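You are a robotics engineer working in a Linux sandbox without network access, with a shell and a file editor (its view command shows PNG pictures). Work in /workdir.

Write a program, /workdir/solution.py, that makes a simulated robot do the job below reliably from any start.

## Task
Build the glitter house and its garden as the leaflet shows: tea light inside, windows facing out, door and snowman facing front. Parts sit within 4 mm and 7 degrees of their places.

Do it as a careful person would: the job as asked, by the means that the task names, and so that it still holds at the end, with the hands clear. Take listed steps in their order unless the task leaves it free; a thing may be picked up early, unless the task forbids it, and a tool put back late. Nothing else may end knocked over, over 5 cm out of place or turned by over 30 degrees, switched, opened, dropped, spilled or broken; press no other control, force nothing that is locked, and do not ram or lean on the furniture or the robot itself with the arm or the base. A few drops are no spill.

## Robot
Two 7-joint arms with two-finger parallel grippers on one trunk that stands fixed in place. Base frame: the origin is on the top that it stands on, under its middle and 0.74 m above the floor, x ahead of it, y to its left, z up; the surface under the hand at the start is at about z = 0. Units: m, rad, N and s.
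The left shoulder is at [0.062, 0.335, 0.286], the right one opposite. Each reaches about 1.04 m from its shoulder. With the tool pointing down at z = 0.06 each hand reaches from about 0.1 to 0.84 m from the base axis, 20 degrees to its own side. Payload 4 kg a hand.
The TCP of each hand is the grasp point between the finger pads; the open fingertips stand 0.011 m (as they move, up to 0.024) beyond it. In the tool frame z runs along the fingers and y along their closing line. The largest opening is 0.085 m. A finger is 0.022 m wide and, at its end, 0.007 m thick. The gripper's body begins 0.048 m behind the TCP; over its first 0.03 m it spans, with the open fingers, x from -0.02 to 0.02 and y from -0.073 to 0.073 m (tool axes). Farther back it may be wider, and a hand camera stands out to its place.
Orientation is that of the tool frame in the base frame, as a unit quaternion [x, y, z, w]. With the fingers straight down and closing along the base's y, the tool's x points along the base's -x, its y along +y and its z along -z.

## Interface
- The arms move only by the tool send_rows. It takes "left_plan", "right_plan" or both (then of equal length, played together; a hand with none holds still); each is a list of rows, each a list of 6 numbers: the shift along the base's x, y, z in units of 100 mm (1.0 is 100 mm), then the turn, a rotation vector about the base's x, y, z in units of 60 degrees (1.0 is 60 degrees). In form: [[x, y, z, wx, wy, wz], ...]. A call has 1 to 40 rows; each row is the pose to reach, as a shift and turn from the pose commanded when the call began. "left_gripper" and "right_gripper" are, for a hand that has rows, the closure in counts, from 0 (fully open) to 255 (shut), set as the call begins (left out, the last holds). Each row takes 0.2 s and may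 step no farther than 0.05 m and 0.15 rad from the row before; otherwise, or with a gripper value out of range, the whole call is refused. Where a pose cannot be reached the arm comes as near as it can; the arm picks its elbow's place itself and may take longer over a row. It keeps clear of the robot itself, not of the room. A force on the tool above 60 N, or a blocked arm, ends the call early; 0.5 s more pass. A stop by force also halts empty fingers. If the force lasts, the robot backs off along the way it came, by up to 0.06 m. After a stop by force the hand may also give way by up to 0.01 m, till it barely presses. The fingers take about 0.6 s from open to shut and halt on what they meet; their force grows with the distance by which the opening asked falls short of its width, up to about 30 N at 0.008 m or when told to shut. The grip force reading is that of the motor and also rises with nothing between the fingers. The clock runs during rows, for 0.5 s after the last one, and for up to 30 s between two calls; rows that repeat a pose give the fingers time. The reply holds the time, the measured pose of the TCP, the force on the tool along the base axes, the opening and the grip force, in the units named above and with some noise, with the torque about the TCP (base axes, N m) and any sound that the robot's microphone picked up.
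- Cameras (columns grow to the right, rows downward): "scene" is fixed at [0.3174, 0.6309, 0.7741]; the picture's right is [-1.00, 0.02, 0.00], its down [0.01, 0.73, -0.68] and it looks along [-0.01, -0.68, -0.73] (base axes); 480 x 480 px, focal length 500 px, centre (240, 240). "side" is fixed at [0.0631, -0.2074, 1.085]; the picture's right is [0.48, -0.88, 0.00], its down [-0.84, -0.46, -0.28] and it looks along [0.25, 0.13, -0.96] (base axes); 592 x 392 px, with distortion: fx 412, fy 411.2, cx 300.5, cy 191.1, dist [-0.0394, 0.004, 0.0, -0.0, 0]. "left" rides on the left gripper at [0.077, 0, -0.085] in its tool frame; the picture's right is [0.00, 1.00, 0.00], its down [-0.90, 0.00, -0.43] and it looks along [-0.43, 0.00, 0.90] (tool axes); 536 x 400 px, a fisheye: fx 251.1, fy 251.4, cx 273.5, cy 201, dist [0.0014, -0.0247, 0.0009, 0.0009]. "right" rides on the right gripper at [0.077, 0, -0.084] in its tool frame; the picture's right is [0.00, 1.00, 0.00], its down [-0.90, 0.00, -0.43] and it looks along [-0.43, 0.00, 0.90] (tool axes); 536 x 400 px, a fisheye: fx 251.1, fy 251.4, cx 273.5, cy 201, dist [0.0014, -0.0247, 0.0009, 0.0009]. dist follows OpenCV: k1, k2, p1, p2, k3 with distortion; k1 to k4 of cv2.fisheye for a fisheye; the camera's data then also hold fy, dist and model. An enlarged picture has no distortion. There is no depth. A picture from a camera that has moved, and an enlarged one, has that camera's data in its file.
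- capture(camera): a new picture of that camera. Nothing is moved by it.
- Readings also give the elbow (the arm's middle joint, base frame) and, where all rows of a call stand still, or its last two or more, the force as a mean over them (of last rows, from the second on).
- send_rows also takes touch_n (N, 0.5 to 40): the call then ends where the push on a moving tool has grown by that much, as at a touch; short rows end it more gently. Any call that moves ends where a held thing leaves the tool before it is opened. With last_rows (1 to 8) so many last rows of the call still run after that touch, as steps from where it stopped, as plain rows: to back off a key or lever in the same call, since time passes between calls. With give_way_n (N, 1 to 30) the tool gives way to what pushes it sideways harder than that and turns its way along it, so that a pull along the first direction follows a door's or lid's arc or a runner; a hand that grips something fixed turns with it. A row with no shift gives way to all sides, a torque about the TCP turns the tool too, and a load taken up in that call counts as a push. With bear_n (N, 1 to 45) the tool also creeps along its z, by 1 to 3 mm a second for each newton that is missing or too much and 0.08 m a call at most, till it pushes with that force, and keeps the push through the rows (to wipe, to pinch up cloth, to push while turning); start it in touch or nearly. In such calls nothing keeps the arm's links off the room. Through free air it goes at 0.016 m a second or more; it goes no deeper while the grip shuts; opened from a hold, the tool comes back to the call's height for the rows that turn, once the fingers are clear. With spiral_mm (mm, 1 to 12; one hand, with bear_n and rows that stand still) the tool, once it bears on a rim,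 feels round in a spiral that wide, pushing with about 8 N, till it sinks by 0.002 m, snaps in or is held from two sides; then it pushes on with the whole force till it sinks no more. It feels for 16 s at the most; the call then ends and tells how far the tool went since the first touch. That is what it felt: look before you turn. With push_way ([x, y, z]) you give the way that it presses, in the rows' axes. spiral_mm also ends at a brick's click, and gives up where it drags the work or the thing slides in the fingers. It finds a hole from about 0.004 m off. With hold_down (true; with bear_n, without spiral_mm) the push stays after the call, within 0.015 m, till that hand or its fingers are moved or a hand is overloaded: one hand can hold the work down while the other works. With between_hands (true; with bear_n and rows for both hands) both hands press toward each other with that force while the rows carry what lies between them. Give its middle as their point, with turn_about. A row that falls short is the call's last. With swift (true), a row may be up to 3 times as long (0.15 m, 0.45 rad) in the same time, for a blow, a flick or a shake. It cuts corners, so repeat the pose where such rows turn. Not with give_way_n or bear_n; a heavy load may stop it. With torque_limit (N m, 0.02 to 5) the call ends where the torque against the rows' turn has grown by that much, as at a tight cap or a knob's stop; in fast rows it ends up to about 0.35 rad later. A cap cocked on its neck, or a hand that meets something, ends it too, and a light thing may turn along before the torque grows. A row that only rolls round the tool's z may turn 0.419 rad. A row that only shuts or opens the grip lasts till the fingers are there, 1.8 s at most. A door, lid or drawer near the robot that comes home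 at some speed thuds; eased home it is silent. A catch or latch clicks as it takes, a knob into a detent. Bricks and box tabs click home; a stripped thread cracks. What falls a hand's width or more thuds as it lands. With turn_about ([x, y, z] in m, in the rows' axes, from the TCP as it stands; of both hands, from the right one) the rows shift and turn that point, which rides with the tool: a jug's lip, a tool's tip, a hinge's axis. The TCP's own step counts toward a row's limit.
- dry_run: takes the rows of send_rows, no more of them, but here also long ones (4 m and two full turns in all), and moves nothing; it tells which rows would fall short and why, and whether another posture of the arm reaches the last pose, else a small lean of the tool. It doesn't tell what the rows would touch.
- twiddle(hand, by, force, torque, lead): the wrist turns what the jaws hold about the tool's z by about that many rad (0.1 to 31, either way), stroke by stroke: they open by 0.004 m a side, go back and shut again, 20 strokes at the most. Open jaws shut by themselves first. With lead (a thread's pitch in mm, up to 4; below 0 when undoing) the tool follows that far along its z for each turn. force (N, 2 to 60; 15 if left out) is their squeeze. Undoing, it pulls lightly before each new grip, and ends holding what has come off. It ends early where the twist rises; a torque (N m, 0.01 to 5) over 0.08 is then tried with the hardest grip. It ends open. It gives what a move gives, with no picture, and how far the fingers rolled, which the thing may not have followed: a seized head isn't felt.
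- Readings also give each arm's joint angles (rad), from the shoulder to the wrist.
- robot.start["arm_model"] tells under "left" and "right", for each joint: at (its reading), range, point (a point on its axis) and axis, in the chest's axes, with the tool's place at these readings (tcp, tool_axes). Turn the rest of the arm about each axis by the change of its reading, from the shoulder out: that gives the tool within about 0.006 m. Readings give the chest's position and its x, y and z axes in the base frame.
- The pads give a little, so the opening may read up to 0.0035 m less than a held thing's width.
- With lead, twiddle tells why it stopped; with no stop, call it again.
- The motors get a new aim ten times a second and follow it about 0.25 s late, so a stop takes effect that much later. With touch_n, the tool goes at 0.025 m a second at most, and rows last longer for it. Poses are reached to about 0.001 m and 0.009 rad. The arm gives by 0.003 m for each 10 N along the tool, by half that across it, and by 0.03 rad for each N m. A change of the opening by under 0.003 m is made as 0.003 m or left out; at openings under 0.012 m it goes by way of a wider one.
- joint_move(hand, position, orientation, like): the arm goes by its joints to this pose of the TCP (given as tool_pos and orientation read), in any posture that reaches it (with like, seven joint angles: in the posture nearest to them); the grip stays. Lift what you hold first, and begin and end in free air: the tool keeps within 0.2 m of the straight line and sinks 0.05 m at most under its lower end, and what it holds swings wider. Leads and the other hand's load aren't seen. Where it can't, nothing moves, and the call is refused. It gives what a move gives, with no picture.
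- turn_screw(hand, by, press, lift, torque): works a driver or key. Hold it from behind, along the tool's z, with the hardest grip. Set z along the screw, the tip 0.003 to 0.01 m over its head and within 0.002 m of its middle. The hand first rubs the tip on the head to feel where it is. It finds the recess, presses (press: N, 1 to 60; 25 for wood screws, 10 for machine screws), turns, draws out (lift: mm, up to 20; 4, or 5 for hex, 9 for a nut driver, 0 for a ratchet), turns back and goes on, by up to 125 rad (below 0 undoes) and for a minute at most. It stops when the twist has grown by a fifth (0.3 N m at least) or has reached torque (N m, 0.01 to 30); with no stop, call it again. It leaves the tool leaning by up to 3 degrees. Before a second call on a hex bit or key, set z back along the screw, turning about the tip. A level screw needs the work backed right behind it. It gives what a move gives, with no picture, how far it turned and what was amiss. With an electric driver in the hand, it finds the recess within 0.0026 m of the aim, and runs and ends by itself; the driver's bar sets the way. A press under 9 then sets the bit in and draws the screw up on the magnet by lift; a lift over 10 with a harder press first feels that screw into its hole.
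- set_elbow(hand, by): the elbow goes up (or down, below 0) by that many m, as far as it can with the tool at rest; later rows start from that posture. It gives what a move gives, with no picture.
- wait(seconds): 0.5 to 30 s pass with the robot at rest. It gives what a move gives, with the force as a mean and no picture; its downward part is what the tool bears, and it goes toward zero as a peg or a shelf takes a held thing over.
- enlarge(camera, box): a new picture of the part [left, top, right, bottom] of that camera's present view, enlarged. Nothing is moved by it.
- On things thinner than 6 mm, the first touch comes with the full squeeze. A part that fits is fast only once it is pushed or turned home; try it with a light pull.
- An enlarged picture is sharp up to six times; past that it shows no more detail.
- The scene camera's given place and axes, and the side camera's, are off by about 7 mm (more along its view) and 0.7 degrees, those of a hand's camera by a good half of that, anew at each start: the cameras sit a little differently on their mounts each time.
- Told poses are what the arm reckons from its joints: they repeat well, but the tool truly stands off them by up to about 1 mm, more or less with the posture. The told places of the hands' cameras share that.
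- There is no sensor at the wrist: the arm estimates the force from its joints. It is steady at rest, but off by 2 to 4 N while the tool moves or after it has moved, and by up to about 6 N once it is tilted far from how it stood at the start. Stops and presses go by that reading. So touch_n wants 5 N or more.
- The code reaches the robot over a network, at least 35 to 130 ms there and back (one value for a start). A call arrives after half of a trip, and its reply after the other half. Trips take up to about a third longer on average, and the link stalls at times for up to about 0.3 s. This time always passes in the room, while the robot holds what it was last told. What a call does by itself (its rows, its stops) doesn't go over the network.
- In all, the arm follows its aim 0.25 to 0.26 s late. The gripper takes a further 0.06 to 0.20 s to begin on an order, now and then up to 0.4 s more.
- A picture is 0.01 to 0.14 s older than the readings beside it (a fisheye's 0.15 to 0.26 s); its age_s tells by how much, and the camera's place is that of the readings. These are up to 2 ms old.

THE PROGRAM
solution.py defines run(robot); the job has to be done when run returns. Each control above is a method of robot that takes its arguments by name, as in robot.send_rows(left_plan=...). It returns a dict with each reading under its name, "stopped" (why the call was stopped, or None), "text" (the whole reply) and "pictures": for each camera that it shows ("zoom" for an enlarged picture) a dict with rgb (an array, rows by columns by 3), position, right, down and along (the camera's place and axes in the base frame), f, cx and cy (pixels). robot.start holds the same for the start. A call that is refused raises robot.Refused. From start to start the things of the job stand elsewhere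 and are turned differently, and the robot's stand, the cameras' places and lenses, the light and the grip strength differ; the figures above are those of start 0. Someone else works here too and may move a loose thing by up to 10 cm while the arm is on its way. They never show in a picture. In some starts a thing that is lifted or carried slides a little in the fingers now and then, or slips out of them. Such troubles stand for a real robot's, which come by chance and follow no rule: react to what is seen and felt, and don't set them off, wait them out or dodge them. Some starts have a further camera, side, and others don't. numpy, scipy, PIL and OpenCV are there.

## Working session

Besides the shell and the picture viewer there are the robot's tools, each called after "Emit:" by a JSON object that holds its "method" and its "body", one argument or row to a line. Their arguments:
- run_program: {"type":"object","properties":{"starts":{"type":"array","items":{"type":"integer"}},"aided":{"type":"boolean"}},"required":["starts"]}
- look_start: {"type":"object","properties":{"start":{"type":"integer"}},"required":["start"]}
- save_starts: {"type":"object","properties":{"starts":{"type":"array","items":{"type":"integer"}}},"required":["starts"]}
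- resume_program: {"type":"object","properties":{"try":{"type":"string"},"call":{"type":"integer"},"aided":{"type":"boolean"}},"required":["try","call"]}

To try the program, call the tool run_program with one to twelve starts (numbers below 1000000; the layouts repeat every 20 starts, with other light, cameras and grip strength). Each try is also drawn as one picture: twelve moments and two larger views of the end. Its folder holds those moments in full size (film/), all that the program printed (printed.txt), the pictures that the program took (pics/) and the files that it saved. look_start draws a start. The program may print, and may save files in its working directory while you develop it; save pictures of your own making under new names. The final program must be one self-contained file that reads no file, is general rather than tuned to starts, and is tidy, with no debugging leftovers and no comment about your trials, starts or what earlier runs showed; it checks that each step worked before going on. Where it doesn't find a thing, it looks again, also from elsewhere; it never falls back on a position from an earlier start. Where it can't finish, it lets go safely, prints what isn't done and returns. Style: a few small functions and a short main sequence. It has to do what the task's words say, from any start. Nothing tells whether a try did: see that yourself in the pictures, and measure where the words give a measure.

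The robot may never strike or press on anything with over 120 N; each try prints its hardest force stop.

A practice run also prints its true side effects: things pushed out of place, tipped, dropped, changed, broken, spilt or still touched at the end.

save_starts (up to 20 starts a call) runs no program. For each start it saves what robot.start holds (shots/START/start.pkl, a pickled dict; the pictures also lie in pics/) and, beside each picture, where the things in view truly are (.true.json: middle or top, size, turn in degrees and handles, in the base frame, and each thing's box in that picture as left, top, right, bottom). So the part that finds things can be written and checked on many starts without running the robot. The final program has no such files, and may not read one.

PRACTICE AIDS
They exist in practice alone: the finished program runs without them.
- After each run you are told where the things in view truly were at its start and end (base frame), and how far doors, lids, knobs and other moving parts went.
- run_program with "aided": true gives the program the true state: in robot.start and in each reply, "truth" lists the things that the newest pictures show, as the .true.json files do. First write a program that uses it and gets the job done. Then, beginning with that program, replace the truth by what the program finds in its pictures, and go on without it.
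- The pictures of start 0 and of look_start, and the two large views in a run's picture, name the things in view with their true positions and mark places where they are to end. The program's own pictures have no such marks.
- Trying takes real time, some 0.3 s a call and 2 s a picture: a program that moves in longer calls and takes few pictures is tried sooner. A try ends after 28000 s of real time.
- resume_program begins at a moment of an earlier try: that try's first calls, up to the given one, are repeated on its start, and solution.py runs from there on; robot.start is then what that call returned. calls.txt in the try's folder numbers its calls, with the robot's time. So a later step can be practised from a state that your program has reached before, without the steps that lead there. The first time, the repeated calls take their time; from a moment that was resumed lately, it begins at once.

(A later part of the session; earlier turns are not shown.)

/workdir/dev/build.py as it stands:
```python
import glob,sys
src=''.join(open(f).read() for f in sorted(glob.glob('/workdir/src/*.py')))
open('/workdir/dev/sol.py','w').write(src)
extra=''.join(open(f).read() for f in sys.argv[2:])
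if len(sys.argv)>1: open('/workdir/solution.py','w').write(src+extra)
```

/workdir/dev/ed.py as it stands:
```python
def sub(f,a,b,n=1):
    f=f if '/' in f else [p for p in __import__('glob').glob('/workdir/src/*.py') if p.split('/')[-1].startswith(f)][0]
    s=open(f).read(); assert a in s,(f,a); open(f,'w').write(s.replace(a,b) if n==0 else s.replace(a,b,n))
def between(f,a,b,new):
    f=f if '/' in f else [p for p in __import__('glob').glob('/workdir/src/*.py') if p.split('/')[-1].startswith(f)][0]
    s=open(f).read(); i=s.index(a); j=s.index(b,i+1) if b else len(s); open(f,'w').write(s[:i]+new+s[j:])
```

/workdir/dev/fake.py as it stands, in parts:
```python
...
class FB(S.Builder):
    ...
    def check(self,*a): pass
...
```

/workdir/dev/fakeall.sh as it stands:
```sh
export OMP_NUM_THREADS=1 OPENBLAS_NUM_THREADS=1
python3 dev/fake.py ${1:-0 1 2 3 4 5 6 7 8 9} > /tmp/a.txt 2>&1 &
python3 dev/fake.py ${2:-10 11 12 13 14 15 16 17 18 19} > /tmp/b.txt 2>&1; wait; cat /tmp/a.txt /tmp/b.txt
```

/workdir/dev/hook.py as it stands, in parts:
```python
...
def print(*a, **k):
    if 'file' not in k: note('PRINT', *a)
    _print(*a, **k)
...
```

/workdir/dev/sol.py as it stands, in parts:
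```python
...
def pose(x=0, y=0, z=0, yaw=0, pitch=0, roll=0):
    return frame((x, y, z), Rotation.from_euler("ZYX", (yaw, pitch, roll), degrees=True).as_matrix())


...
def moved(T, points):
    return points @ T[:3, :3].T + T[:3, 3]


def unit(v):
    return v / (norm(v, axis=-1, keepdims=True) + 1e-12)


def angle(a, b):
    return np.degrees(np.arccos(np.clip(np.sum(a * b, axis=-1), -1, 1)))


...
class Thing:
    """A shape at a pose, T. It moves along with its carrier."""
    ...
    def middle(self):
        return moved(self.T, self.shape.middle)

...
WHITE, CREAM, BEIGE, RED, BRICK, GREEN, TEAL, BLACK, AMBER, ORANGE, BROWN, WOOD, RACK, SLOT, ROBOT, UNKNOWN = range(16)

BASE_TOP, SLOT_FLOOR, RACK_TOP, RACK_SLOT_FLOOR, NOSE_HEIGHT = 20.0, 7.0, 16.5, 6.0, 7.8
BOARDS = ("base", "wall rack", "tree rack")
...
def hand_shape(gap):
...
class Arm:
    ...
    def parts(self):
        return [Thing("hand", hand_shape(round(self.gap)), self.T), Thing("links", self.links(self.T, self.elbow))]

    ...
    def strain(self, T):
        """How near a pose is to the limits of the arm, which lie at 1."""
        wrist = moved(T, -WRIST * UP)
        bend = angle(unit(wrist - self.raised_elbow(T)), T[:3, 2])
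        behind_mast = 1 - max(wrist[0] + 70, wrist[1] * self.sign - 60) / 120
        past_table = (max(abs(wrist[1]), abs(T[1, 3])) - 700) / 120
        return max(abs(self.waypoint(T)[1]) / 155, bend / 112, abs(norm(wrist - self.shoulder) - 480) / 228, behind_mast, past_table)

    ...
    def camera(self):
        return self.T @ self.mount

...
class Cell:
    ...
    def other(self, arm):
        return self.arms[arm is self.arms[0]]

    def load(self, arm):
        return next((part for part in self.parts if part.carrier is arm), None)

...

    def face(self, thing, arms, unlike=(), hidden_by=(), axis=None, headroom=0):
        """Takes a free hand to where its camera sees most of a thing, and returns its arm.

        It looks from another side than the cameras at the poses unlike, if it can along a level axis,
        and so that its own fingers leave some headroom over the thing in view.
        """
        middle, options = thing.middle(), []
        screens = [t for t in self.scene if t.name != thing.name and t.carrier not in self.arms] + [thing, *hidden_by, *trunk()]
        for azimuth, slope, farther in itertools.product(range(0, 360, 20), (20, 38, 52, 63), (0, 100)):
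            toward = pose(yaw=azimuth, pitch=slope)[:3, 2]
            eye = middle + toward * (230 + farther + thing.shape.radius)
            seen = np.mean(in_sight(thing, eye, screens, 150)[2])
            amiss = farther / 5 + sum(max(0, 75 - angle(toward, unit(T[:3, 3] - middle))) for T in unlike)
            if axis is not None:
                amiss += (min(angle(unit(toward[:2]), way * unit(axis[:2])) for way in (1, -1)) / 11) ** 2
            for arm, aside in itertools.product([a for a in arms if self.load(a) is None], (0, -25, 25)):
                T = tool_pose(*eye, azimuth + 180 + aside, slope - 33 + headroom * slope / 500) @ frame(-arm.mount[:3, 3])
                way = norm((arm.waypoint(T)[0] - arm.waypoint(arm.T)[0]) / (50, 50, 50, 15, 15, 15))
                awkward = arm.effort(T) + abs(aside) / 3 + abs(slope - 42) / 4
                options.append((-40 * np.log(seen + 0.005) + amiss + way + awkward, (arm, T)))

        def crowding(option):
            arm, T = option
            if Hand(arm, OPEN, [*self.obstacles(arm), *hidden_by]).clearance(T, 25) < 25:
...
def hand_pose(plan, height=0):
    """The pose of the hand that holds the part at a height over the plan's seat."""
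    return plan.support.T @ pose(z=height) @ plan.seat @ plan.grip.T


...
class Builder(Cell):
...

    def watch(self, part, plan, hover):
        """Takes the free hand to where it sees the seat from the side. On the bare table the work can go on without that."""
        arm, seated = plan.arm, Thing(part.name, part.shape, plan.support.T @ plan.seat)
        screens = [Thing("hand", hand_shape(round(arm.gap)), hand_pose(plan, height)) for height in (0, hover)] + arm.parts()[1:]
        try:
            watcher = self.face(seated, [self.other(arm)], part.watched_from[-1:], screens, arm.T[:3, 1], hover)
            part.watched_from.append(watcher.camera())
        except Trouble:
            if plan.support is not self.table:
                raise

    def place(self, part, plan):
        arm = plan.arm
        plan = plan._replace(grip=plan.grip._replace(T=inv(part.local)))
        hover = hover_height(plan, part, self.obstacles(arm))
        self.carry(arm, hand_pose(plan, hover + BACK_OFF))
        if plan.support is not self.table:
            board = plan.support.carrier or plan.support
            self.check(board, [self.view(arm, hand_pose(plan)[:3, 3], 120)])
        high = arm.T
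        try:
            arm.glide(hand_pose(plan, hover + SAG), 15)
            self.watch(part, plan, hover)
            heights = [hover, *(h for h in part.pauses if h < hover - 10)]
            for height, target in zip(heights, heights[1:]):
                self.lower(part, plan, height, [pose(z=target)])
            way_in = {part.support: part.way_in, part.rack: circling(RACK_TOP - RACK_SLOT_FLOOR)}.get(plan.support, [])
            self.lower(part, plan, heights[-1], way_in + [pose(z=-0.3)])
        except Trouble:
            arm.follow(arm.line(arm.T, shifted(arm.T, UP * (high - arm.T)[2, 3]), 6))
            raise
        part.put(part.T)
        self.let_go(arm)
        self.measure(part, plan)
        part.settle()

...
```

```bash
cd /workdir/dev; python3 - <<'EOF'
import pickle,numpy as np
E,G=pickle.load(open('/tmp/noses3.pkl','rb')); e=np.where(np.abs(E[:,1]-E[:,2])<9,(E[:,1]+E[:,2])/2,E[:,2])
def c(az,el):
    az,el=np.radians(az),np.radians(el); return np.cos(az)*np.cos(el)
own,oth=c(G[:,0],G[:,1]),c(G[:,2],G[:,3])
for name,m in(('own',own),('other',oth),('best',np.maximum(own,oth))):
    for lo,hi in((-1,-.2),(-.2,.1),(.1,.3),(.3,.5),(.5,.7),(.7,1)):
        k=(m>=lo)&(m<hi)
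        if k.any(): print(name,lo,k.sum(),e[k].mean().round(1),np.percentile(np.abs(e[k]),(50,90,100)).round(1))
EOF
cat fake.py | head -80
```

```text
own -1 117 0.8 [0.9 2.6 4.6]
own -0.2 159 0.5 [ 0.7  2.8 10.2]
own 0.1 39 0.6 [0.6 1.3 1.5]
own 0.3 20 1.0 [0.8 1.5 2.2]
own 0.5 11 0.1 [0.4 0.6 0.7]
own 0.7 32 0.1 [0.3 0.8 1. ]
other -1 119 1.0 [ 0.8  2.6 10.2]
other -0.2 115 0.9 [ 0.9  3.  10.2]
other 0.1 31 0.7 [0.5 2.6 4.1]
other 0.3 8 0.5 [0.4 1.7 2.3]
other 0.5 56 -0.4 [0.5 1.3 2.5]
other 0.7 49 -0.2 [0.4 1.  3.9]
best -1 14 1.4 [1.1 2.6 3.5]
best -0.2 126 1.2 [ 1.2  3.1 10.2]
best 0.1 62 0.7 [0.6 1.7 4.1]
best 0.3 28 0.8 [0.8 1.5 2.3]
best 0.5 67 -0.3 [0.5 1.3 2.5]
best 0.7 81 -0.1 [0.4 0.9 3.9]
# kinematic stand-in for the robot, to test the planning on all layouts
from kit_truth import *
import time
ARG=sys.argv[1:]
def true_pose(s,name,shape):
    t=[t for t in truth(s) if t['name']==name][0]; c=np.array(t['centre'])*1000; mid=shape.middle.copy()
    if 'head' in name: mid[:2]=0
    if t['tilt']==0: return S.pose(*c,t['yaw'])@S.pose(*-mid)
    rng=np.random.default_rng(s+int(os.environ.get('SEED',0)))
    R=S.pose(yaw=t['yaw'],roll=t['tilt']) if 'roof' in name else S.pose(yaw=t['yaw']+180*(s in (17,5))+(0 if 'SEED' not in os.environ else rng.uniform(-12,12)),roll=t['tilt'])@S.pose(yaw=rng.uniform(-60,60)+180)
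    return R,c
import os
class FA(S.Arm):
    clock=0
    def follow(self,poses,gap=None,**o):
        prev=self.T
        for T in poses:
            assert S.norm(T[:3,3]-prev[:3,3])<50 and S.turn_between(T,prev)<8.59; prev=T
        FA.clock+=0.2*len(poses)+0.8
        self.T=poses[-1]; self.elbow=self.raised_elbow(self.T)
        if gap is not None: self.gap=gap
    def reaches(self,poses): return True
    def holds(self,part): self.gap=self.width; return True
    def reset_posture(self): self.T=self.home; self.elbow=self.raised_elbow(self.T)
class FB(S.Builder):
    def view(self,arm,*a): FA.clock+=2; return S.Thing("",None,arm.camera())
    def check(self,*a): pass
    def examine(self,*a): return True
    def find_again(self,t): self.lost=None; raise S.Stuck('no plan')
    def measure(self,*a): FA.clock+=4
_choose=S.Planner.choose
def choose(self):
        part=self.part; t0=time.time(); p=_choose(self) or S.Pusher(self.cell,part,0).choose()
        if not p:
            print('    NO PLAN',part.name,round(time.time()-t0),part.middle().round())
            if 'WHY' in os.environ:
                rows=[]
                for c,arm,g in self.takes(part.grips+part.spare_grips):
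                    T=part.T@g.T; h=S.Hand(arm,g.width+S.PLAY,[]); low=h.lowest(T)
                    if low>0 and arm.strain(T)<1.1: rows.append((min((round(S.Hand(arm,g.width+S.PLAY,[t]).clearance(T,8),1),t.name) for t in self.obstacles[arm]),round(low),arm.side,round(arm.strain(T),2),arm.waypoint(T)[0][3:].round(),round(self.tightness(arm,g.width,T),1)))
                for r in sorted(rows,key=lambda r:-r[0][0])[:8]: print('     ',*r)
            return p
        if isinstance(p,S.Push):
            T=p.outcome; print('    PUSH',part.name,p.arm.side,'press',p.force,len(p.path),'rows',part.middle().round(),'->',S.moved(T,part.shape.middle).round(),'turn',round(S.turn_between(T,part.T)),'lean',round(S.angle(p.path[0][:3,2],-S.UP)),'strain',round(max(map(p.arm.strain,p.path)),2),'t',round(time.time()-t0),flush=True); return p
        ob=self.obstacles[p.arm]; g=p.giver or p
        a,b=part.T@g.grip.T,S.hand_pose(p)
        r=[S.Hand(q.arm,q.grip.width+S.PLAY,self.obstacles[q.arm]).clearance(T,8) for q,T in ((g,a),(p,b))]
        txt=f"{part.name[:12]}:{'H' if p.giver else ''}{p.arm.side[0]}{'*'+p.support.name if p.support is not part.support else ''} l{S.angle(a[:3,2],-S.UP):.0f}/{S.angle(b[:3,2],-S.UP):.0f} r{r[0]:.1f}/{r[1]:.1f} s{g.arm.strain(a):.2f}/{p.arm.strain(b):.2f} h{S.hover_height(p,part,ob)} t{time.time()-t0:.0f}"
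        if S.hover_height(p,part,ob)>120: txt+=str([(t.name,round(S.Hand(p.arm,p.grip.width,[t],(part.shape,S.inv(p.grip.T))).clearance(S.hand_pose(p,140),5))) for t in ob if S.Hand(p.arm,p.grip.width,[t],(part.shape,S.inv(p.grip.T))).clearance(S.hand_pose(p,140),5)<5])+str(p.arm.waypoint(b)[0].round())
        if 'ALL' in os.environ or min(r)<2.5 or '*' in txt or ':H' in txt or 'l0/0' not in txt or time.time()-t0>8: print('   ',txt,flush=True)
        return p
S.Planner.choose=choose
if 'DEAD' in os.environ:
    _de=S.Planner.dead_end; _wk=S.Planner.workable
    def de(self,plan):
        new=plan.seat.tobytes() not in self.rooms; r=_de(self,plan)
        if new: print('      dead',r,plan.seat[:3,3].round(),plan.seat[:3,2].round(1))
        return r
    S.Planner.dead_end=de
    def wk(self,plan):
        r=_wk(self,plan); print('        workable',bool(r),plan.arm.side,plan.arm.waypoint(self.part.T@plan.grip.T)[0].round(),plan.arm.waypoint(S.hand_pose(plan))[0].round()); return r
    S.Planner.workable=wk
_travel=S.Cell.travel
def travel(self,arm,goal,gap=None):
    r=_travel(self,arm,goal,gap)
    if not r and 'TRAV' in os.environ:
        h=self.hand(arm,gap); print('      no way',arm.side,arm.waypoint(arm.T)[0].round(),arm.waypoint(goal)[0].round(),len(list(h.ways_out(arm.T))),len(list(h.ways_out(goal))),round(arm.strain(goal),2),self.other(arm).T[:3,3].round())
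    return r
S.Cell.travel=travel
LF={1:(452,-10),2:(488,26),4:(487,9),5:(489,17),6:(491,6),9:(499,-96),10:(497,14),12:(498,-8),14:(451,-67),18:(448,148),19:(398,-12),16:(401,148)}
TR={1:(280,-686),9:(324,-736),14:(284,-735),16:(232,-535),18:(280,-535),19:(222,-634),15:(334,-586),13:(281,-641)}
S.Arm=FA; S.fit=S.refine=lambda *a,**k:[1]
for s in map(int,ARG):
    class R: start=pickle.load(open(f'/workdir/shots/{s}/start.pkl','rb'))
    b=FB(R); tn={t.name:t for t in true_things(s)}; FA.clock=0; t0=time.time()
    b.base.T=tn['snowy base'].T; b.racks[0].T=tn['left rack'].T; b.racks[1].T=tn['right rack'].T
    lf=S.Thing('leaflet',S.leaflet_shape(),S.pose(*LF.get(s,(max(b.base.T[0,3]+125,[t for t in true_things(s) if t.name=='door wall'][0].T[0,3]+122),b.base.T[1,3]+15,-90))[:2],0,-90))
    b.scene=[b.base,*b.racks,lf,S.Thing('room wall',S.Shape([(S.CREAM,S.box((0,50),(-900,900),(0,700)))]),S.pose(max(b.base.T[0,3]+350,lf.T[0,3]+228)))]
    b.scene.append(S.Thing('tray',S.Shape([(S.UNKNOWN,S.box((-141,141),(-123,123),(0,70)))],10),S.pose(*TR.get(s,(lf.T[0,3]-160,round((b.racks[1].T[1,3]+315)/50)*50-636)),0,-90)))
    for p in b.parts:
```

```bash
cd /workdir/dev; cat > _e.py <<'EOF'
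from ed import *
sub('f','''    def face(self, thing, arms, unlike=(), hidden_by=(), axis=None, headroom=0):''','''    def face(self, thing, arms, unlike=(), hidden_by=(), sides=(), headroom=0):''')
sub('f','''at the poses unlike, if it can along a level axis,''','''at the poses unlike, if it can from one of the given sides,''')
sub('f','''            if axis is not None:
                amiss += (min(angle(unit(toward[:2]), way * unit(axis[:2])) for way in (1, -1)) / 11) ** 2
''','''            amiss += (min((angle(unit(toward[:2]), unit(side[:2])) for side in sides), default=0) / 11) ** 2
''')
between('h','    def watch(','    def place(','''    def watch(self, part, plan, hover):
        """Takes the free hand to where it sees the seat. On the bare table the work can go on without that.

        It looks along the line on which the fingers close; but how a nose is turned shows well only from the front.
        """
        arm, seated = plan.arm, Thing(part.name, part.shape, plan.support.T @ plan.seat)
        screens = [Thing("hand", hand_shape(round(arm.gap)), hand_pose(plan, height)) for height in (0, hover)] + arm.parts()[1:]
        front, sides = -seated.T[:3, 1], [arm.T[:3, 1], -arm.T[:3, 1]]
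        if ORANGE in part.shape.colours and unit(arm.camera()[:3, 3] - part.middle()) @ front < 0.3:
            sides = [front]
        try:
            watcher = self.face(seated, [self.other(arm)], part.watched_from[-1:], screens, sides, hover)
            part.watched_from.append(watcher.camera())
        except Trouble:
            if plan.support is not self.table:
                raise

''')
sub('b','6.0, 7.8','6.0, 7.7')
sub('/workdir/dev/fake.py','''    def check(self,*a): pass''','''    def check(self,*a): pass
    def watch(self,part,plan,hover):
        super().watch(part,plan,hover)
        if 'head' in part.name:
            T=plan.support.T@plan.seat; d=[S.unit(S.moved(S.inv(T@S.pose(z=z)),a.camera()[:3,3])) for a,z in((plan.arm,hover+S.SAG+8),(self.other(plan.arm),8))]
            print('      WATCH',plan.support.name,[(round(np.degrees(np.arctan2(e[0],-e[1]))),round(np.degrees(np.arcsin(e[2])))) for e in d],'front',[round(float(-e[1]),2) for e in d],'apart',round(S.angle(*d)),'strain',round(self.other(plan.arm).strain(self.other(plan.arm).T),2))''')
EOF
python3 _e.py; python3 build.py; sed -n 85,130p fake.py | cut -c1-220
```

```text
    for p in b.parts:
        if p.carrier is None:
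            T=true_pose(s,{'tea light':'battery tea light','roof':'house roof'}.get(p.name,p.name),p.shape)
            p.T=S.set_down(p.shape,T[0][None,:3,:3],T[1][None,:2],b.scene)[0] if isinstance(T,tuple) else T
    b.scene+=b.parts
    for a in b.arms: a.reset_posture()
    ONLY=os.environ.get('ONLY')
    print(s,'tour',len(b.tour()) if not ONLY else '')
    try:
        for p in b.parts:
            if p.carrier is None and not ONLY: b.look_at(p,22,[b.look_at(p,22)])
        for p in b.parts:
            if 'FLAT' in os.environ and any(k in p.name for k in os.environ['FLAT'].split(',')):
                rng=np.random.default_rng(s+int(os.environ.get('SEED',0))); tilt,roll=p.rests[rng.integers(len(p.rests))]
                R=S.pose(yaw=rng.uniform(0,360),roll=tilt)@S.pose(yaw=rng.uniform(-1,1)*roll*('roof' not in p.name)+90*rng.integers(4)*('lamp' in p.name))
                spots=b.free_spots(p); p.put(S.set_down(p.shape,R[None,:3,:3],np.array([spots[rng.integers(3)]],float),b.scene)[0]); print('  flat',p.name,tilt,p.middle().round())
            if 'UPSIDE' in os.environ and p.twin is not None: p.put(p.T@p.twin)
            if ONLY and not any(k in p.name for k in ONLY.split(',')): p.put(p.support.T@p.seats[0],p.support); continue
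            try: b.install(p)
            except S.Stuck as e: print('   STUCK',e); p.put(p.support.T@p.seats[0],p.support)
    except (S.Trouble,S.Stuck) as e: print('   TROUBLE',e)
    print('   clock',round(FA.clock),'cpu',round(time.time()-t0),flush=True)
```

```bash
cd /workdir; ONLY=head timeout 560 bash dev/fakeall.sh | grep "WATCH snow\|tour\|STUCK\|TROUBLE\|NO PLAN\|Error\|head: " | tr -d '\n' | sed 's/\([0-9]* tour\)/\n\1/g'
```

```text
0 tour       WATCH snowman body [(-15, 82), (-71, 28)] front [0.14, 0.29] apart 58 strain 0.
851 tour       WATCH snowman body [(89, 45), (30, 39)] front [0.02, 0.68] apart 43 strain 0.
852 tour       WATCH snowman body [(29, 12), (-110, 39)] front [0.86, -0.27] apart 116 strain 0.
733 tour       WATCH snowman body [(90, 45), (41, 39)] front [0.0, 0.59] apart 37 strain 0.
784 tour       WATCH snowman body [(-53, 38), (175, 40)] front [0.47, -0.77] apart 91 strain 0.
75 tour       WATCH snowman body [(90, 58), (9, 52)] front [-0.0, 0.6] apart 44 strain 0.
626 tour       WATCH snowman body [(-89, 71), (1, 52)] front [0.0, 0.61] apart 42 strain 0.
687 tour       WATCH snowman body [(-30, 19), (-119, 29)] front [0.82, -0.43] apart 81 strain 0.
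58 tour       WATCH snowman body [(89, 57), (11, 52)] front [0.01, 0.6] apart 43 strain 0.
89 tour       WATCH snowman body [(-60, 44), (-136, 29)] front [0.36, -0.63] apart 61 strain 0.
5410 tour       WATCH snowman body [(-55, 58), (-120, 29)] front [0.31, -0.44] apart 53 strain 0.
4911 tour       WATCH snowman body [(59, 84), (8, 39)] front [0.05, 0.77] apart 48 strain 0.
7712 tour       WATCH snowman body [(-30, 32), (-105, 39)] front [0.73, -0.21] apart 60 strain 0.
6113 tour       WATCH snowman body [(-30, 19), (-104, 28)] front [0.82, -0.21] apart 67 strain 0.
6514 tour       WATCH snowman body [(-60, 19), (-146, 29)] front [0.47, -0.72] apart 77 strain 0.
5215 tour       WATCH snowman body [(-30, 32), (-108, 28)] front [0.74, -0.27] apart 66 strain 0.
5816 tour       WATCH snowman body [(-60, 72), (3, 52)] front [0.16, 0.61] apart 33 strain 0.
6417 tour       WATCH snowman body [(-89, 71), (4, 52)] front [0.0, 0.61] apart 43 strain 0.
6318 tour       WATCH snowman body [(150, 45), (2, 52)] front [-0.61, 0.61] apart 79 strain 0.
6619 tour       WATCH snowman body [(0, 33), (-109, 29)] front [0.84, -0.29] apart 89 strain 0.63
```

```bash
cd /workdir/dev; python3 build.py x; cd ..; awk 'length>135' solution.py | wc -l; grep -n "axis=None\|, axis," solution.py; diff /tmp/solution_055.py solution.py | wc -l; cp solution.py /tmp/solution_056.py; rm -rf /tmp/src_056; cp -r src /tmp/src_056
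```

```text
0
32
```

Emit:
{"method": "run_program", "body": {
  "starts": [320,321,323,325,326,328,330,331,336,337,338,341],
  "aided": false
}}

```text
start 320: the program ran to its end; ended at 1303 s after 673 calls; force stops 0; side effects: none; picture: runs/056_start320/film.png
truly, at the start (base frame, m): snowy base middle [0.369, -0.046, 0.013], turned -99.0 degrees; battery tea light middle [0.305, 0.155, 0.037], turned 0.0 degrees; door wall middle [0.365, 0.303, 0.066], turned -84.0 degrees; back wall middle [0.421, 0.309, 0.066], turned -84.0 degrees; side wall middle [0.381, 0.192, 0.042], turned -84.0 degrees; side wall middle [0.433, 0.198, 0.042], turned -84.0 degrees; house roof middle [0.394, -0.459, 0.049], turned 74.0 degrees; green tree half middle [0.234, -0.289, 0.057], turned -82.0 degrees; teal tree half middle [0.345, -0.274, 0.057], turned -82.0 degrees; green tree half middle [0.29, -0.282, 0.057], turned -82.0 degrees; teal tree half middle [0.401, -0.267, 0.057], turned -82.0 degrees; picket fence middle [0.255, 0.291, 0.029], turned -84.0 degrees; picket fence middle [0.31, 0.297, 0.029], turned -84.0 degrees; snowman body middle [0.125, -0.416, 0.025], turned 94.0 degrees; snowman head middle [0.143, -0.38, 0.012], turned 93.0 degrees; street lamp middle [0.265, -0.442, 0.053], turned -82.0 degrees
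truly, at the end (base frame, m): snowy base middle [0.369, -0.046, 0.013], turned -99.0 degrees; battery tea light middle [0.401, -0.051, 0.04], turned 22.0 degrees; door wall middle [0.362, -0.045, 0.066], turned -99.0 degrees; back wall middle [0.433, -0.056, 0.067], turned 81.0 degrees; side wall middle [0.408, -0.009, 0.043], turned 171.0 degrees; side wall middle [0.394, -0.093, 0.043], turned -9.0 degrees; house roof middle [0.401, -0.051, 0.115], turned -99.0 degrees; green tree half middle [0.425, 0.046, 0.058], turned -100.0 degrees; teal tree half middle [0.425, 0.046, 0.058], turned -9.0 degrees; green tree half middle [0.387, -0.15, 0.058], turned -100.0 degrees; teal tree half middle [0.386, -0.15, 0.058], turned -9.0 degrees; picket fence middle [0.287, -0.112, 0.03], turned -99.0 degrees; picket fence middle [0.313, 0.043, 0.03], turned 81.0 degrees; snowman body middle [0.352, 0.03, 0.034], turned -31.0 degrees; snowman head middle [0.352, 0.03, 0.064], turned -99.0 degrees; street lamp middle [0.33, -0.108, 0.054], turned 81.0 degrees

start 321: the program ran to its end; ended at 1275 s after 656 calls; force stops 0; side effects: none; picture: runs/056_start321/film.png
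truly, at the start (base frame, m): snowy base middle [0.318, -0.05, 0.013], turned -80.0 degrees; battery tea light middle [0.241, 0.166, 0.037], turned 134.0 degrees; door wall middle [0.324, 0.295, 0.066], turned -90.0 degrees; back wall middle [0.38, 0.295, 0.066], turned -90.0 degrees; side wall middle [0.328, 0.183, 0.042], turned -90.0 degrees; side wall middle [0.38, 0.183, 0.042], turned -90.0 degrees; house roof middle [0.373, -0.46, 0.049], turned 58.0 degrees; green tree half middle [0.193, -0.271, 0.057], turned -91.0 degrees; teal tree half middle [0.305, -0.274, 0.057], turned -91.0 degrees; green tree half middle [0.249, -0.272, 0.057], turned -91.0 degrees; teal tree half middle [0.361, -0.275, 0.057], turned -91.0 degrees; picket fence middle [0.213, 0.295, 0.029], turned -90.0 degrees; picket fence middle [0.268, 0.295, 0.029], turned -90.0 degrees; snowman body middle [0.064, -0.448, 0.025], turned -97.0 degrees; snowman head middle [0.428, -0.383, 0.012], turned 94.0 degrees; street lamp middle [0.2, -0.427, 0.053], turned -91.0 degrees
truly, at the end (base frame, m): snowy base middle [0.317, -0.05, 0.013], turned -80.0 degrees; battery tea light middle [0.349, -0.045, 0.04], turned -140.0 degrees; door wall middle [0.312, -0.052, 0.067], turned -80.0 degrees; back wall middle [0.383, -0.039, 0.067], turned 100.0 degrees; side wall middle [0.341, -0.003, 0.043], turned -170.0 degrees; side wall middle [0.356, -0.087, 0.043], turned 10.0 degrees; house roof middle [0.35, -0.045, 0.115], turned -80.0 degrees; green tree half middle [0.34, 0.055, 0.058], turned -80.0 degrees; teal tree half middle [0.34, 0.055, 0.058], turned 10.0 degrees; green tree half middle [0.368, -0.143, 0.058], turned -80.0 degrees; teal tree half middle [0.368, -0.143, 0.058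], turned 10.0 degrees; picket fence middle [0.262, -0.139, 0.03], turned -80.0 degrees; picket fence middle [0.235, 0.014, 0.03], turned -80.0 degrees; snowman body middle [0.276, 0.015, 0.034], turned 133.0 degrees; snowman head middle [0.276, 0.015, 0.064], turned -80.0 degrees; street lamp middle [0.301, -0.122, 0.054], turned -81.0 degrees

start 323: the program ran to its end; ended at 1201 s after 636 calls; force stops 0; side effects: none; picture: runs/056_start323/film.png
truly, at the start (base frame, m): snowy base middle [0.37, -0.003, 0.013], turned -91.0 degrees; battery tea light middle [0.279, 0.189, 0.037], turned -97.0 degrees; door wall middle [0.384, 0.344, 0.066], turned -91.0 degrees; back wall middle [0.44, 0.343, 0.066], turned -91.0 degrees; side wall middle [0.387, 0.232, 0.042], turned -91.0 degrees; side wall middle [0.439, 0.231, 0.042], turned -91.0 degrees; house roof middle [0.396, -0.37, 0.059], turned -132.0 degrees; green tree half middle [0.253, -0.227, 0.057], turned -90.0 degrees; teal tree half middle [0.365, -0.227, 0.057], turned -90.0 degrees; green tree half middle [0.309, -0.227, 0.057], turned -90.0 degrees; teal tree half middle [0.421, -0.227, 0.057], turned -90.0 degrees; picket fence middle [0.273, 0.346, 0.029], turned -91.0 degrees; picket fence middle [0.328, 0.345, 0.029], turned -91.0 degrees; snowman body middle [0.066, -0.192, 0.025], turned -136.0 degrees; snowman head middle [0.169, -0.153, 0.015], turned 36.0 degrees; street lamp middle [0.263, -0.383, 0.053], turned -90.0 degrees
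truly, at the end (base frame, m): snowy base middle [0.37, -0.003, 0.013], turned -91.0 degrees; battery tea light middle [0.402, -0.004, 0.04], turned -57.0 degrees; door wall middle [0.364, -0.002, 0.067], turned -91.0 degrees; back wall middle [0.436, -0.004, 0.067], turned 89.0 degrees; side wall middle [0.403, 0.039, 0.043], turned 179.0 degrees; side wall middle [0.401, -0.046, 0.043], turned -1.0 degrees; house roof middle [0.402, -0.003, 0.115], turned -92.0 degrees; green tree half middle [0.412, 0.097, 0.058], turned -91.0 degrees; teal tree half middle [0.412, 0.097, 0.058], turned -1.0 degrees; green tree half middle [0.402, -0.103, 0.058], turned -92.0 degrees; teal tree half middle [0.402, -0.103, 0.058], turned -1.0 degrees; picket fence middle [0.299, -0.079, 0.03], turned -91.0 degrees; picket fence middle [0.302, 0.077, 0.03], turned -91.0 degrees; snowman body middle [0.341, 0.07, 0.034], turned -36.0 degrees; snowman head middle [0.342, 0.07, 0.064], turned -92.0 degrees; street lamp middle [0.341, -0.07, 0.054], turned -92.0 degrees

start 325: the program ran to its end; ended at 2588 s after 1165 calls; force stops 0; side effects: none; picture: runs/056_start325/film.png
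truly, at the start (base frame, m): snowy base middle [0.353, 0.016, 0.013], turned -99.0 degrees; battery tea light middle [0.283, 0.233, 0.037], turned 90.0 degrees; door wall middle [0.374, 0.345, 0.066], turned -90.0 degrees; back wall middle [0.43, 0.345, 0.066], turned -90.0 degrees; side wall middle [0.378, 0.233, 0.042], turned -90.0 degrees; side wall middle [0.43, 0.233, 0.042], turned -90.0 degrees; house roof middle [0.429, -0.421, 0.049], turned -56.0 degrees; green tree half middle [0.253, -0.227, 0.057], turned -90.0 degrees; teal tree half middle [0.365, -0.227, 0.057], turned -90.0 degrees; green tree half middle [0.309, -0.227, 0.057], turned -90.0 degrees; teal tree half middle [0.421, -0.227, 0.057], turned -90.0 degrees; picket fence middle [0.263, 0.345, 0.029], turned -90.0 degrees; picket fence middle [0.318, 0.345, 0.029], turned -90.0 degrees; snowman body middle [0.479, -0.236, 0.015], turned -84.0 degrees; snowman head middle [0.182, -0.188, 0.015], turned -5.0 degrees; street lamp middle [0.263, -0.383, 0.053], turned -90.0 degrees
truly, at the end (base frame, m): snowy base middle [0.353, 0.015, 0.013], turned -99.0 degrees; battery tea light middle [0.385, 0.01, 0.04], turned 160.0 degrees; door wall middle [0.348, 0.016, 0.067], turned -99.0 degrees; back wall middle [0.419, 0.005, 0.067], turned 81.0 degrees; side wall middle [0.391, 0.052, 0.043], turned 171.0 degrees; side wall middle [0.378, -0.032, 0.043], turned -9.0 degrees; house roof middle [0.383, 0.01, 0.115], turned -99.0 degrees; green tree half middle [0.408, 0.107, 0.058], turned -99.0 degrees; teal tree half middle [0.408, 0.108, 0.058], turned -8.0 degrees; green tree half middle [0.371, -0.089, 0.058], turned -99.0 degrees; teal tree half middle [0.371, -0.089, 0.058],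 turned -8.0 degrees; picket fence middle [0.272, -0.051, 0.03], turned -99.0 degrees; picket fence middle [0.296, 0.103, 0.03], turned -99.0 degrees; snowman body middle [0.335, 0.09, 0.034], turned -124.0 degrees; snowman head middle [0.334, 0.09, 0.064], turned -99.0 degrees; street lamp middle [0.315, -0.048, 0.054], turned -10.0 degrees
street lamp: the tree rack is nowhere to be seen
back wall: there is no way to handle it
back wall: the back wall is nowhere to be seen
back wall: there is no way to handle it

start 326: the program ran to its end; ended at 1362 s after 694 calls; force stops 0; side effects: none; picture: runs/056_start326/film.png
truly, at the start (base frame, m): snowy base middle [0.325, 0.008, 0.013], turned -91.0 degrees; battery tea light middle [0.26, 0.236, 0.037], turned -171.0 degrees; door wall middle [0.383, 0.338, 0.066], turned -92.0 degrees; back wall middle [0.439, 0.335, 0.066], turned -92.0 degrees; side wall middle [0.382, 0.226, 0.042], turned -92.0 degrees; side wall middle [0.434, 0.223, 0.042], turned -92.0 degrees; house roof middle [0.44, -0.347, 0.049], turned -151.0 degrees; green tree half middle [0.247, -0.227, 0.057], turned -90.0 degrees; teal tree half middle [0.359, -0.226, 0.057], turned -90.0 degrees; green tree half middle [0.303, -0.226, 0.057], turned -90.0 degrees; teal tree half middle [0.415, -0.226, 0.057], turned -90.0 degrees; picket fence middle [0.272, 0.342, 0.029], turned -92.0 degrees; picket fence middle [0.327, 0.34, 0.029], turned -92.0 degrees; snowman body middle [0.263, -0.452, 0.025], turned -135.0 degrees; snowman head middle [0.345, -0.168, 0.015], turned 124.0 degrees; street lamp middle [0.258, -0.382, 0.053], turned -90.0 degrees
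truly, at the end (base frame, m): snowy base middle [0.325, 0.008, 0.013], turned -91.0 degrees; battery tea light middle [0.358, 0.007, 0.04], turned 151.0 degrees; door wall middle [0.319, 0.007, 0.067], turned -91.0 degrees; back wall middle [0.389, 0.007, 0.067], turned 89.0 degrees; side wall middle [0.357, 0.05, 0.043], turned 180.0 degrees; side wall middle [0.356, -0.035, 0.043], turned 0.0 degrees; house roof middle [0.357, 0.007, 0.115], turned -91.0 degrees; green tree half middle [0.366, 0.107, 0.058], turned -91.0 degrees; teal tree half middle [0.366, 0.107, 0.058], turned 0.0 degrees; green tree half middle [0.358, -0.093, 0.058], turned -90.0 degrees; teal tree half middle [0.358, -0.093, 0.058], turned 0.0 degrees; picket fence middle [0.255, -0.07, 0.03], turned 89.0 degrees; picket fence middle [0.256, 0.086, 0.03], turned -91.0 degrees; snowman body middle [0.296, 0.08, 0.034], turned -23.0 degrees; snowman head middle [0.297, 0.08, 0.064], turned -91.0 degrees; street lamp middle [0.296, -0.06, 0.054], turned -1.0 degrees
door wall: stopped in row 4 (left hand): the held thing left the tool; the commanded pose is now the measured one
left fence: stopped in row 13 (left hand): the held thing left the tool; the commanded pose is now the measured one

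start 328: the program ran to its end; ended at 1427 s after 754 calls; force stops 0; side effects: none; picture: runs/056_start328/film.png
truly, at the start (base frame, m): snowy base middle [0.348, 0.043, 0.013], turned -81.0 degrees; battery tea light middle [0.247, 0.281, 0.037], turned 158.0 degrees; door wall middle [0.377, 0.389, 0.066], turned -95.0 degrees; back wall middle [0.433, 0.384, 0.066], turned -95.0 degrees; side wall middle [0.371, 0.277, 0.042], turned -95.0 degrees; side wall middle [0.423, 0.272, 0.042], turned -95.0 degrees; house roof middle [0.361, -0.355, 0.049], turned -86.0 degrees; green tree half middle [0.249, -0.183, 0.057], turned -86.0 degrees; teal tree half middle [0.361, -0.176, 0.057], turned -86.0 degrees; green tree half middle [0.305, -0.179, 0.057], turned -86.0 degrees; teal tree half middle [0.417, -0.172, 0.057], turned -86.0 degrees; picket fence middle [0.267, 0.399, 0.029], turned -95.0 degrees; picket fence middle [0.322, 0.394, 0.029], turned -95.0 degrees; snowman body middle [0.157, -0.094, 0.025], turned -70.0 degrees; snowman head middle [0.194, -0.016, 0.015], turned -27.0 degrees; street lamp middle [0.269, -0.338, 0.053], turned -86.0 degrees
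truly, at the end (base frame, m): snowy base middle [0.348, 0.043, 0.013], turned -81.0 degrees; battery tea light middle [0.379, 0.048, 0.04], turned -80.0 degrees; door wall middle [0.342, 0.042, 0.067], turned -81.0 degrees; back wall middle [0.412, 0.054, 0.067], turned 99.0 degrees; side wall middle [0.373, 0.09, 0.043], turned -171.0 degrees; side wall middle [0.386, 0.006, 0.043], turned 9.0 degrees; house roof middle [0.38, 0.048, 0.115], turned -81.0 degrees; green tree half middle [0.372, 0.148, 0.058], turned -81.0 degrees; teal tree half middle [0.371, 0.148, 0.058], turned 10.0 degrees; green tree half middle [0.398, -0.05, 0.058], turned -81.0 degrees; teal tree half middle [0.397, -0.05, 0.058], turned 9.0 degrees; picket fence middle [0.291, -0.045, 0.03], turned 99.0 degrees; picket fence middle [0.267, 0.109, 0.03], turned -81.0 degrees; snowman body middle [0.307, 0.11, 0.034], turned -76.0 degrees; snowman head middle [0.308, 0.11, 0.064], turned -81.0 degrees; street lamp middle [0.332, -0.029, 0.054], turned -81.0 degrees
snowman body: it catches on its way in

start 330: the program ran to its end; ended at 1330 s after 671 calls; force stops 0; side effects: none; picture: runs/056_start330/film.png
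truly, at the start (base frame, m): snowy base middle [0.32, -0.021, 0.013], turned -89.0 degrees; battery tea light middle [0.305, 0.159, 0.019], turned 4.0 degrees; door wall middle [0.373, 0.354, 0.066], turned -85.0 degrees; back wall middle [0.428, 0.359, 0.066], turned -85.0 degrees; side wall middle [0.386, 0.242, 0.042], turned -85.0 degrees; side wall middle [0.438, 0.247, 0.042], turned -85.0 degrees; house roof middle [0.419, -0.406, 0.049], turned -101.0 degrees; green tree half middle [0.253, -0.227, 0.057], turned -90.0 degrees; teal tree half middle [0.365, -0.227, 0.057], turned -90.0 degrees; green tree half middle [0.309, -0.227, 0.057], turned -90.0 degrees; teal tree half middle [0.421, -0.227, 0.057], turned -90.0 degrees; picket fence middle [0.262, 0.344, 0.029], turned -85.0 degrees; picket fence middle [0.317, 0.349, 0.029], turned -85.0 degrees; snowman body middle [0.176, -0.41, 0.025], turned 115.0 degrees; snowman head middle [0.491, -0.281, 0.012], turned -98.0 degrees; street lamp middle [0.263, -0.383, 0.053], turned -90.0 degrees
truly, at the end (base frame, m): snowy base middle [0.32, -0.021, 0.013], turned -89.0 degrees; battery tea light middle [0.353, -0.021, 0.04], turned -15.0 degrees; door wall middle [0.314, -0.022, 0.067], turned -89.0 degrees; back wall middle [0.387, -0.021, 0.067], turned 91.0 degrees; side wall middle [0.351, 0.021, 0.043], turned -179.0 degrees; side wall middle [0.352, -0.063, 0.043], turned 1.0 degrees; house roof middle [0.352, -0.021, 0.115], turned -89.0 degrees; green tree half middle [0.359, 0.079, 0.058], turned -90.0 degrees; teal tree half middle [0.359, 0.079, 0.058], turned 1.0 degrees; green tree half middle [0.355, -0.121, 0.058], turned -89.0 degrees; teal tree half middle [0.356, -0.121,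 0.058], turned 1.0 degrees; picket fence middle [0.251, -0.1, 0.03], turned -89.0 degrees; picket fence middle [0.249, 0.055, 0.03], turned -89.0 degrees; snowman body middle [0.29, 0.05, 0.034], turned -63.0 degrees; snowman head middle [0.29, 0.05, 0.064], turned -89.0 degrees; street lamp middle [0.293, -0.089, 0.054], turned 1.0 degrees
snowman head: stopped in row 4 (right hand): the held thing left the tool; the commanded pose is now the measured one

start 331: the program ran to its end; ended at 1288 s after 646 calls; force stops 0; side effects: none; picture: runs/056_start331/film.png
truly, at the start (base frame, m): snowy base middle [0.368, 0.1, 0.013], turned -78.0 degrees; battery tea light middle [0.25, 0.348, 0.037], turned 132.0 degrees; door wall middle [0.377, 0.447, 0.066], turned -92.0 degrees; back wall middle [0.433, 0.446, 0.066], turned -92.0 degrees; side wall middle [0.377, 0.335, 0.042], turned -92.0 degrees; side wall middle [0.429, 0.334, 0.042], turned -92.0 degrees; house roof middle [0.425, -0.235, 0.059], turned -65.0 degrees; green tree half middle [0.246, -0.125, 0.057], turned -89.0 degrees; teal tree half middle [0.358, -0.124, 0.057], turned -89.0 degrees; green tree half middle [0.302, -0.125, 0.057], turned -89.0 degrees; teal tree half middle [0.414, -0.124, 0.057], turned -89.0 degrees; picket fence middle [0.266, 0.451, 0.029], turned -92.0 degrees; picket fence middle [0.321, 0.449, 0.029], turned -92.0 degrees; snowman body middle [0.111, -0.245, 0.025], turned 65.0 degrees; snowman head middle [0.311, -0.363, 0.015], turned -23.0 degrees; street lamp middle [0.257, -0.281, 0.053], turned -89.0 degrees
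truly, at the end (base frame, m): snowy base middle [0.368, 0.1, 0.013], turned -78.0 degrees; battery tea light middle [0.4, 0.106, 0.04], turned 141.0 degrees; door wall middle [0.362, 0.099, 0.067], turned -78.0 degrees; back wall middle [0.431, 0.113, 0.067], turned 102.0 degrees; side wall middle [0.39, 0.148, 0.043], turned -168.0 degrees; side wall middle [0.408, 0.065, 0.043], turned 12.0 degrees; house roof middle [0.399, 0.106, 0.115], turned -78.0 degrees; green tree half middle [0.387, 0.206, 0.058], turned -78.0 degrees; teal tree half middle [0.387, 0.206, 0.058], turned 11.0 degrees; green tree half middle [0.422, 0.009, 0.058], turned -78.0 degrees; teal tree half middle [0.422, 0.009, 0.058], turned 12.0 degrees; picket fence middle [0.315, 0.009, 0.03], turned 102.0 degrees; picket fence middle [0.284, 0.162, 0.03], turned 102.0 degrees; snowman body middle [0.324, 0.164, 0.034], turned -152.0 degrees; snowman head middle [0.324, 0.164, 0.064], turned -78.0 degrees; street lamp middle [0.355, 0.028, 0.054], turned -78.0 degrees

start 336: the program ran to its end; ended at 1492 s after 735 calls; force stops 0; side effects: none; picture: runs/056_start336/film.png
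truly, at the start (base frame, m): snowy base middle [0.251, 0.078, 0.013], turned -93.0 degrees; battery tea light middle [0.155, 0.3, 0.037], turned -134.0 degrees; door wall middle [0.274, 0.445, 0.066], turned -90.0 degrees; back wall middle [0.33, 0.445, 0.066], turned -90.0 degrees; side wall middle [0.278, 0.333, 0.042], turned -90.0 degrees; side wall middle [0.33, 0.333, 0.042], turned -90.0 degrees; house roof middle [0.351, -0.276, 0.049], turned -32.0 degrees; green tree half middle [0.153, -0.127, 0.057], turned -90.0 degrees; teal tree half middle [0.265, -0.127, 0.057], turned -90.0 degrees; green tree half middle [0.209, -0.127, 0.057], turned -90.0 degrees; teal tree half middle [0.321, -0.127, 0.057], turned -90.0 degrees; picket fence middle [0.163, 0.445, 0.029], turned -90.0 degrees; picket fence middle [0.218, 0.445, 0.029], turned -90.0 degrees; snowman body middle [0.033, -0.251, 0.025], turned -125.0 degrees; snowman head middle [0.249, -0.348, 0.015], turned 20.0 degrees; street lamp middle [0.163, -0.283, 0.053], turned -90.0 degrees
truly, at the end (base frame, m): snowy base middle [0.251, 0.078, 0.013], turned -93.0 degrees; battery tea light middle [0.283, 0.077, 0.04], turned -126.0 degrees; door wall middle [0.245, 0.078, 0.067], turned -93.0 degrees; back wall middle [0.315, 0.075, 0.067], turned 87.0 degrees; side wall middle [0.285, 0.119, 0.043], turned 177.0 degrees; side wall middle [0.28, 0.034, 0.043], turned -3.0 degrees; house roof middle [0.282, 0.077, 0.115], turned -93.0 degrees; green tree half middle [0.296, 0.176, 0.058], turned -93.0 degrees; teal tree half middle [0.296, 0.176, 0.058], turned -3.0 degrees; green tree half middle [0.28, -0.023, 0.058], turned -93.0 degrees; teal tree half middle [0.28, -0.023, 0.058],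 turned -3.0 degrees; picket fence middle [0.177, 0.004, 0.03], turned 87.0 degrees; picket fence middle [0.185, 0.16, 0.03], turned 87.0 degrees; snowman body middle [0.224, 0.152, 0.034], turned -4.0 degrees; snowman head middle [0.224, 0.152, 0.064], turned -95.0 degrees; street lamp middle [0.219, 0.012, 0.054], turned 86.0 degrees
left fence: stopped in row 5 (left hand): the held thing left the tool; the commanded pose is now the measured one

start 337: the program ran to its end; ended at 1300 s after 668 calls; force stops 0; side effects: none; picture: runs/056_start337/film.png
truly, at the start (base frame, m): snowy base middle [0.276, 0.033, 0.013], turned -94.0 degrees; battery tea light middle [0.184, 0.213, 0.019], turned 171.0 degrees; door wall middle [0.324, 0.384, 0.066], turned -98.0 degrees; back wall middle [0.38, 0.376, 0.066], turned -98.0 degrees; side wall middle [0.313, 0.273, 0.042], turned -98.0 degrees; side wall middle [0.364, 0.265, 0.042], turned -98.0 degrees; house roof middle [0.454, -0.245, 0.049], turned 163.0 degrees; green tree half middle [0.202, -0.179, 0.057], turned -90.0 degrees; teal tree half middle [0.314, -0.178, 0.057], turned -90.0 degrees; green tree half middle [0.258, -0.179, 0.057], turned -90.0 degrees; teal tree half middle [0.37, -0.178, 0.057], turned -90.0 degrees; picket fence middle [0.215, 0.4, 0.029], turned -98.0 degrees; picket fence middle [0.269, 0.392, 0.029], turned -98.0 degrees; snowman body middle [0.165, -0.409, 0.025], turned 136.0 degrees; snowman head middle [0.314, -0.385, 0.015], turned -85.0 degrees; street lamp middle [0.212, -0.335, 0.053], turned -90.0 degrees
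truly, at the end (base frame, m): snowy base middle [0.276, 0.033, 0.013], turned -94.0 degrees; battery tea light middle [0.309, 0.031, 0.04], turned 172.0 degrees; door wall middle [0.27, 0.033, 0.067], turned -94.0 degrees; back wall middle [0.341, 0.028, 0.067], turned 86.0 degrees; side wall middle [0.311, 0.073, 0.043], turned 176.0 degrees; side wall middle [0.305, -0.012, 0.043], turned -4.0 degrees; house roof middle [0.309, 0.031, 0.115], turned -94.0 degrees; green tree half middle [0.323, 0.13, 0.058], turned -94.0 degrees; teal tree half middle [0.323, 0.13, 0.058], turned -4.0 degrees; green tree half middle [0.303, -0.069, 0.058], turned -94.0 degrees; teal tree half middle [0.303, -0.07, 0.058], turned -4.0 degrees; picket fence middle [0.201, -0.04, 0.03], turned 86.0 degrees; picket fence middle [0.212, 0.115, 0.03], turned -94.0 degrees; snowman body middle [0.252, 0.107, 0.034], turned -104.0 degrees; snowman head middle [0.252, 0.107, 0.064], turned -94.0 degrees; street lamp middle [0.244, -0.033, 0.054], turned -94.0 degrees

start 338: the program ran to its end; ended at 1722 s after 828 calls; force stops 0; side effects: none; picture: runs/056_start338/film.png
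truly, at the start (base frame, m): snowy base middle [0.25, 0.081, 0.013], turned -92.0 degrees; battery tea light middle [0.259, 0.237, 0.013], turned -19.0 degrees; door wall middle [0.324, 0.452, 0.066], turned -87.0 degrees; back wall middle [0.38, 0.455, 0.066], turned -87.0 degrees; side wall middle [0.333, 0.34, 0.042], turned -87.0 degrees; side wall middle [0.385, 0.343, 0.042], turned -87.0 degrees; house roof middle [0.444, -0.234, 0.049], turned 92.0 degrees; green tree half middle [0.203, -0.127, 0.057], turned -90.0 degrees; teal tree half middle [0.315, -0.127, 0.057], turned -90.0 degrees; green tree half middle [0.259, -0.127, 0.057], turned -90.0 degrees; teal tree half middle [0.371, -0.127, 0.057], turned -90.0 degrees; picket fence middle [0.213, 0.447, 0.029], turned -87.0 degrees; picket fence middle [0.268, 0.449, 0.029], turned -87.0 degrees; snowman body middle [0.246, -0.348, 0.025], turned 36.0 degrees; snowman head middle [0.162, -0.328, 0.015], turned -5.0 degrees; street lamp middle [0.213, -0.283, 0.053], turned -90.0 degrees
truly, at the end (base frame, m): snowy base middle [0.25, 0.081, 0.013], turned -92.0 degrees; battery tea light middle [0.282, 0.08, 0.04], turned -64.0 degrees; door wall middle [0.244, 0.081, 0.067], turned -92.0 degrees; back wall middle [0.316, 0.079, 0.067], turned 88.0 degrees; side wall middle [0.283, 0.122, 0.043], turned 178.0 degrees; side wall middle [0.281, 0.037, 0.043], turned -2.0 degrees; house roof middle [0.282, 0.08, 0.115], turned -92.0 degrees; green tree half middle [0.293, 0.179, 0.058], turned -92.0 degrees; teal tree half middle [0.293, 0.179, 0.058], turned -2.0 degrees; green tree half middle [0.281, -0.02, 0.058], turned -92.0 degrees; teal tree half middle [0.281, -0.02, 0.058], turned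 -2.0 degrees; picket fence middle [0.178, 0.005, 0.03], turned 88.0 degrees; picket fence middle [0.183, 0.161, 0.03], turned 89.0 degrees; snowman body middle [0.223, 0.153, 0.034], turned 157.0 degrees; snowman head middle [0.222, 0.153, 0.064], turned -91.0 degrees; street lamp middle [0.22, 0.013, 0.054], turned -93.0 degrees
left fence: there is no way to handle it
left fence: there is no way to handle it

start 341: the program ran to its end; ended at 1303 s after 672 calls; force stops 0; side effects: none; picture: runs/056_start341/film.png
truly, at the start (base frame, m): snowy base middle [0.318, -0.05, 0.013], turned -80.0 degrees; battery tea light middle [0.241, 0.166, 0.037], turned 134.0 degrees; door wall middle [0.324, 0.295, 0.066], turned -90.0 degrees; back wall middle [0.38, 0.295, 0.066], turned -90.0 degrees; side wall middle [0.328, 0.183, 0.042], turned -90.0 degrees; side wall middle [0.38, 0.183, 0.042], turned -90.0 degrees; house roof middle [0.373, -0.46, 0.049], turned 58.0 degrees; green tree half middle [0.193, -0.271, 0.057], turned -91.0 degrees; teal tree half middle [0.305, -0.274, 0.057], turned -91.0 degrees; green tree half middle [0.249, -0.272, 0.057], turned -91.0 degrees; teal tree half middle [0.361, -0.275, 0.057], turned -91.0 degrees; picket fence middle [0.213, 0.295, 0.029], turned -90.0 degrees; picket fence middle [0.268, 0.295, 0.029], turned -90.0 degrees; snowman body middle [0.064, -0.448, 0.025], turned -97.0 degrees; snowman head middle [0.428, -0.383, 0.012], turned 94.0 degrees; street lamp middle [0.2, -0.427, 0.053], turned -91.0 degrees
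truly, at the end (base frame, m): snowy base middle [0.318, -0.05, 0.013], turned -80.0 degrees; battery tea light middle [0.349, -0.044, 0.04], turned -40.0 degrees; door wall middle [0.312, -0.051, 0.067], turned -80.0 degrees; back wall middle [0.38, -0.039, 0.067], turned 100.0 degrees; side wall middle [0.342, -0.003, 0.043], turned -170.0 degrees; side wall middle [0.356, -0.087, 0.043], turned 10.0 degrees; house roof middle [0.349, -0.045, 0.115], turned -80.0 degrees; green tree half middle [0.34, 0.055, 0.058], turned -80.0 degrees; teal tree half middle [0.34, 0.055, 0.058], turned 10.0 degrees; green tree half middle [0.368, -0.143, 0.058], turned -81.0 degrees; teal tree half middle [0.368, -0.143, 0.058], turned 10.0 degrees; picket fence middle [0.262, -0.139, 0.03], turned -80.0 degrees; picket fence middle [0.235, 0.015, 0.03], turned -80.0 degrees; snowman body middle [0.276, 0.016, 0.034], turned 114.0 degrees; snowman head middle [0.276, 0.015, 0.064], turned -80.0 degrees; street lamp middle [0.301, -0.122, 0.054], turned -80.0 degrees
```

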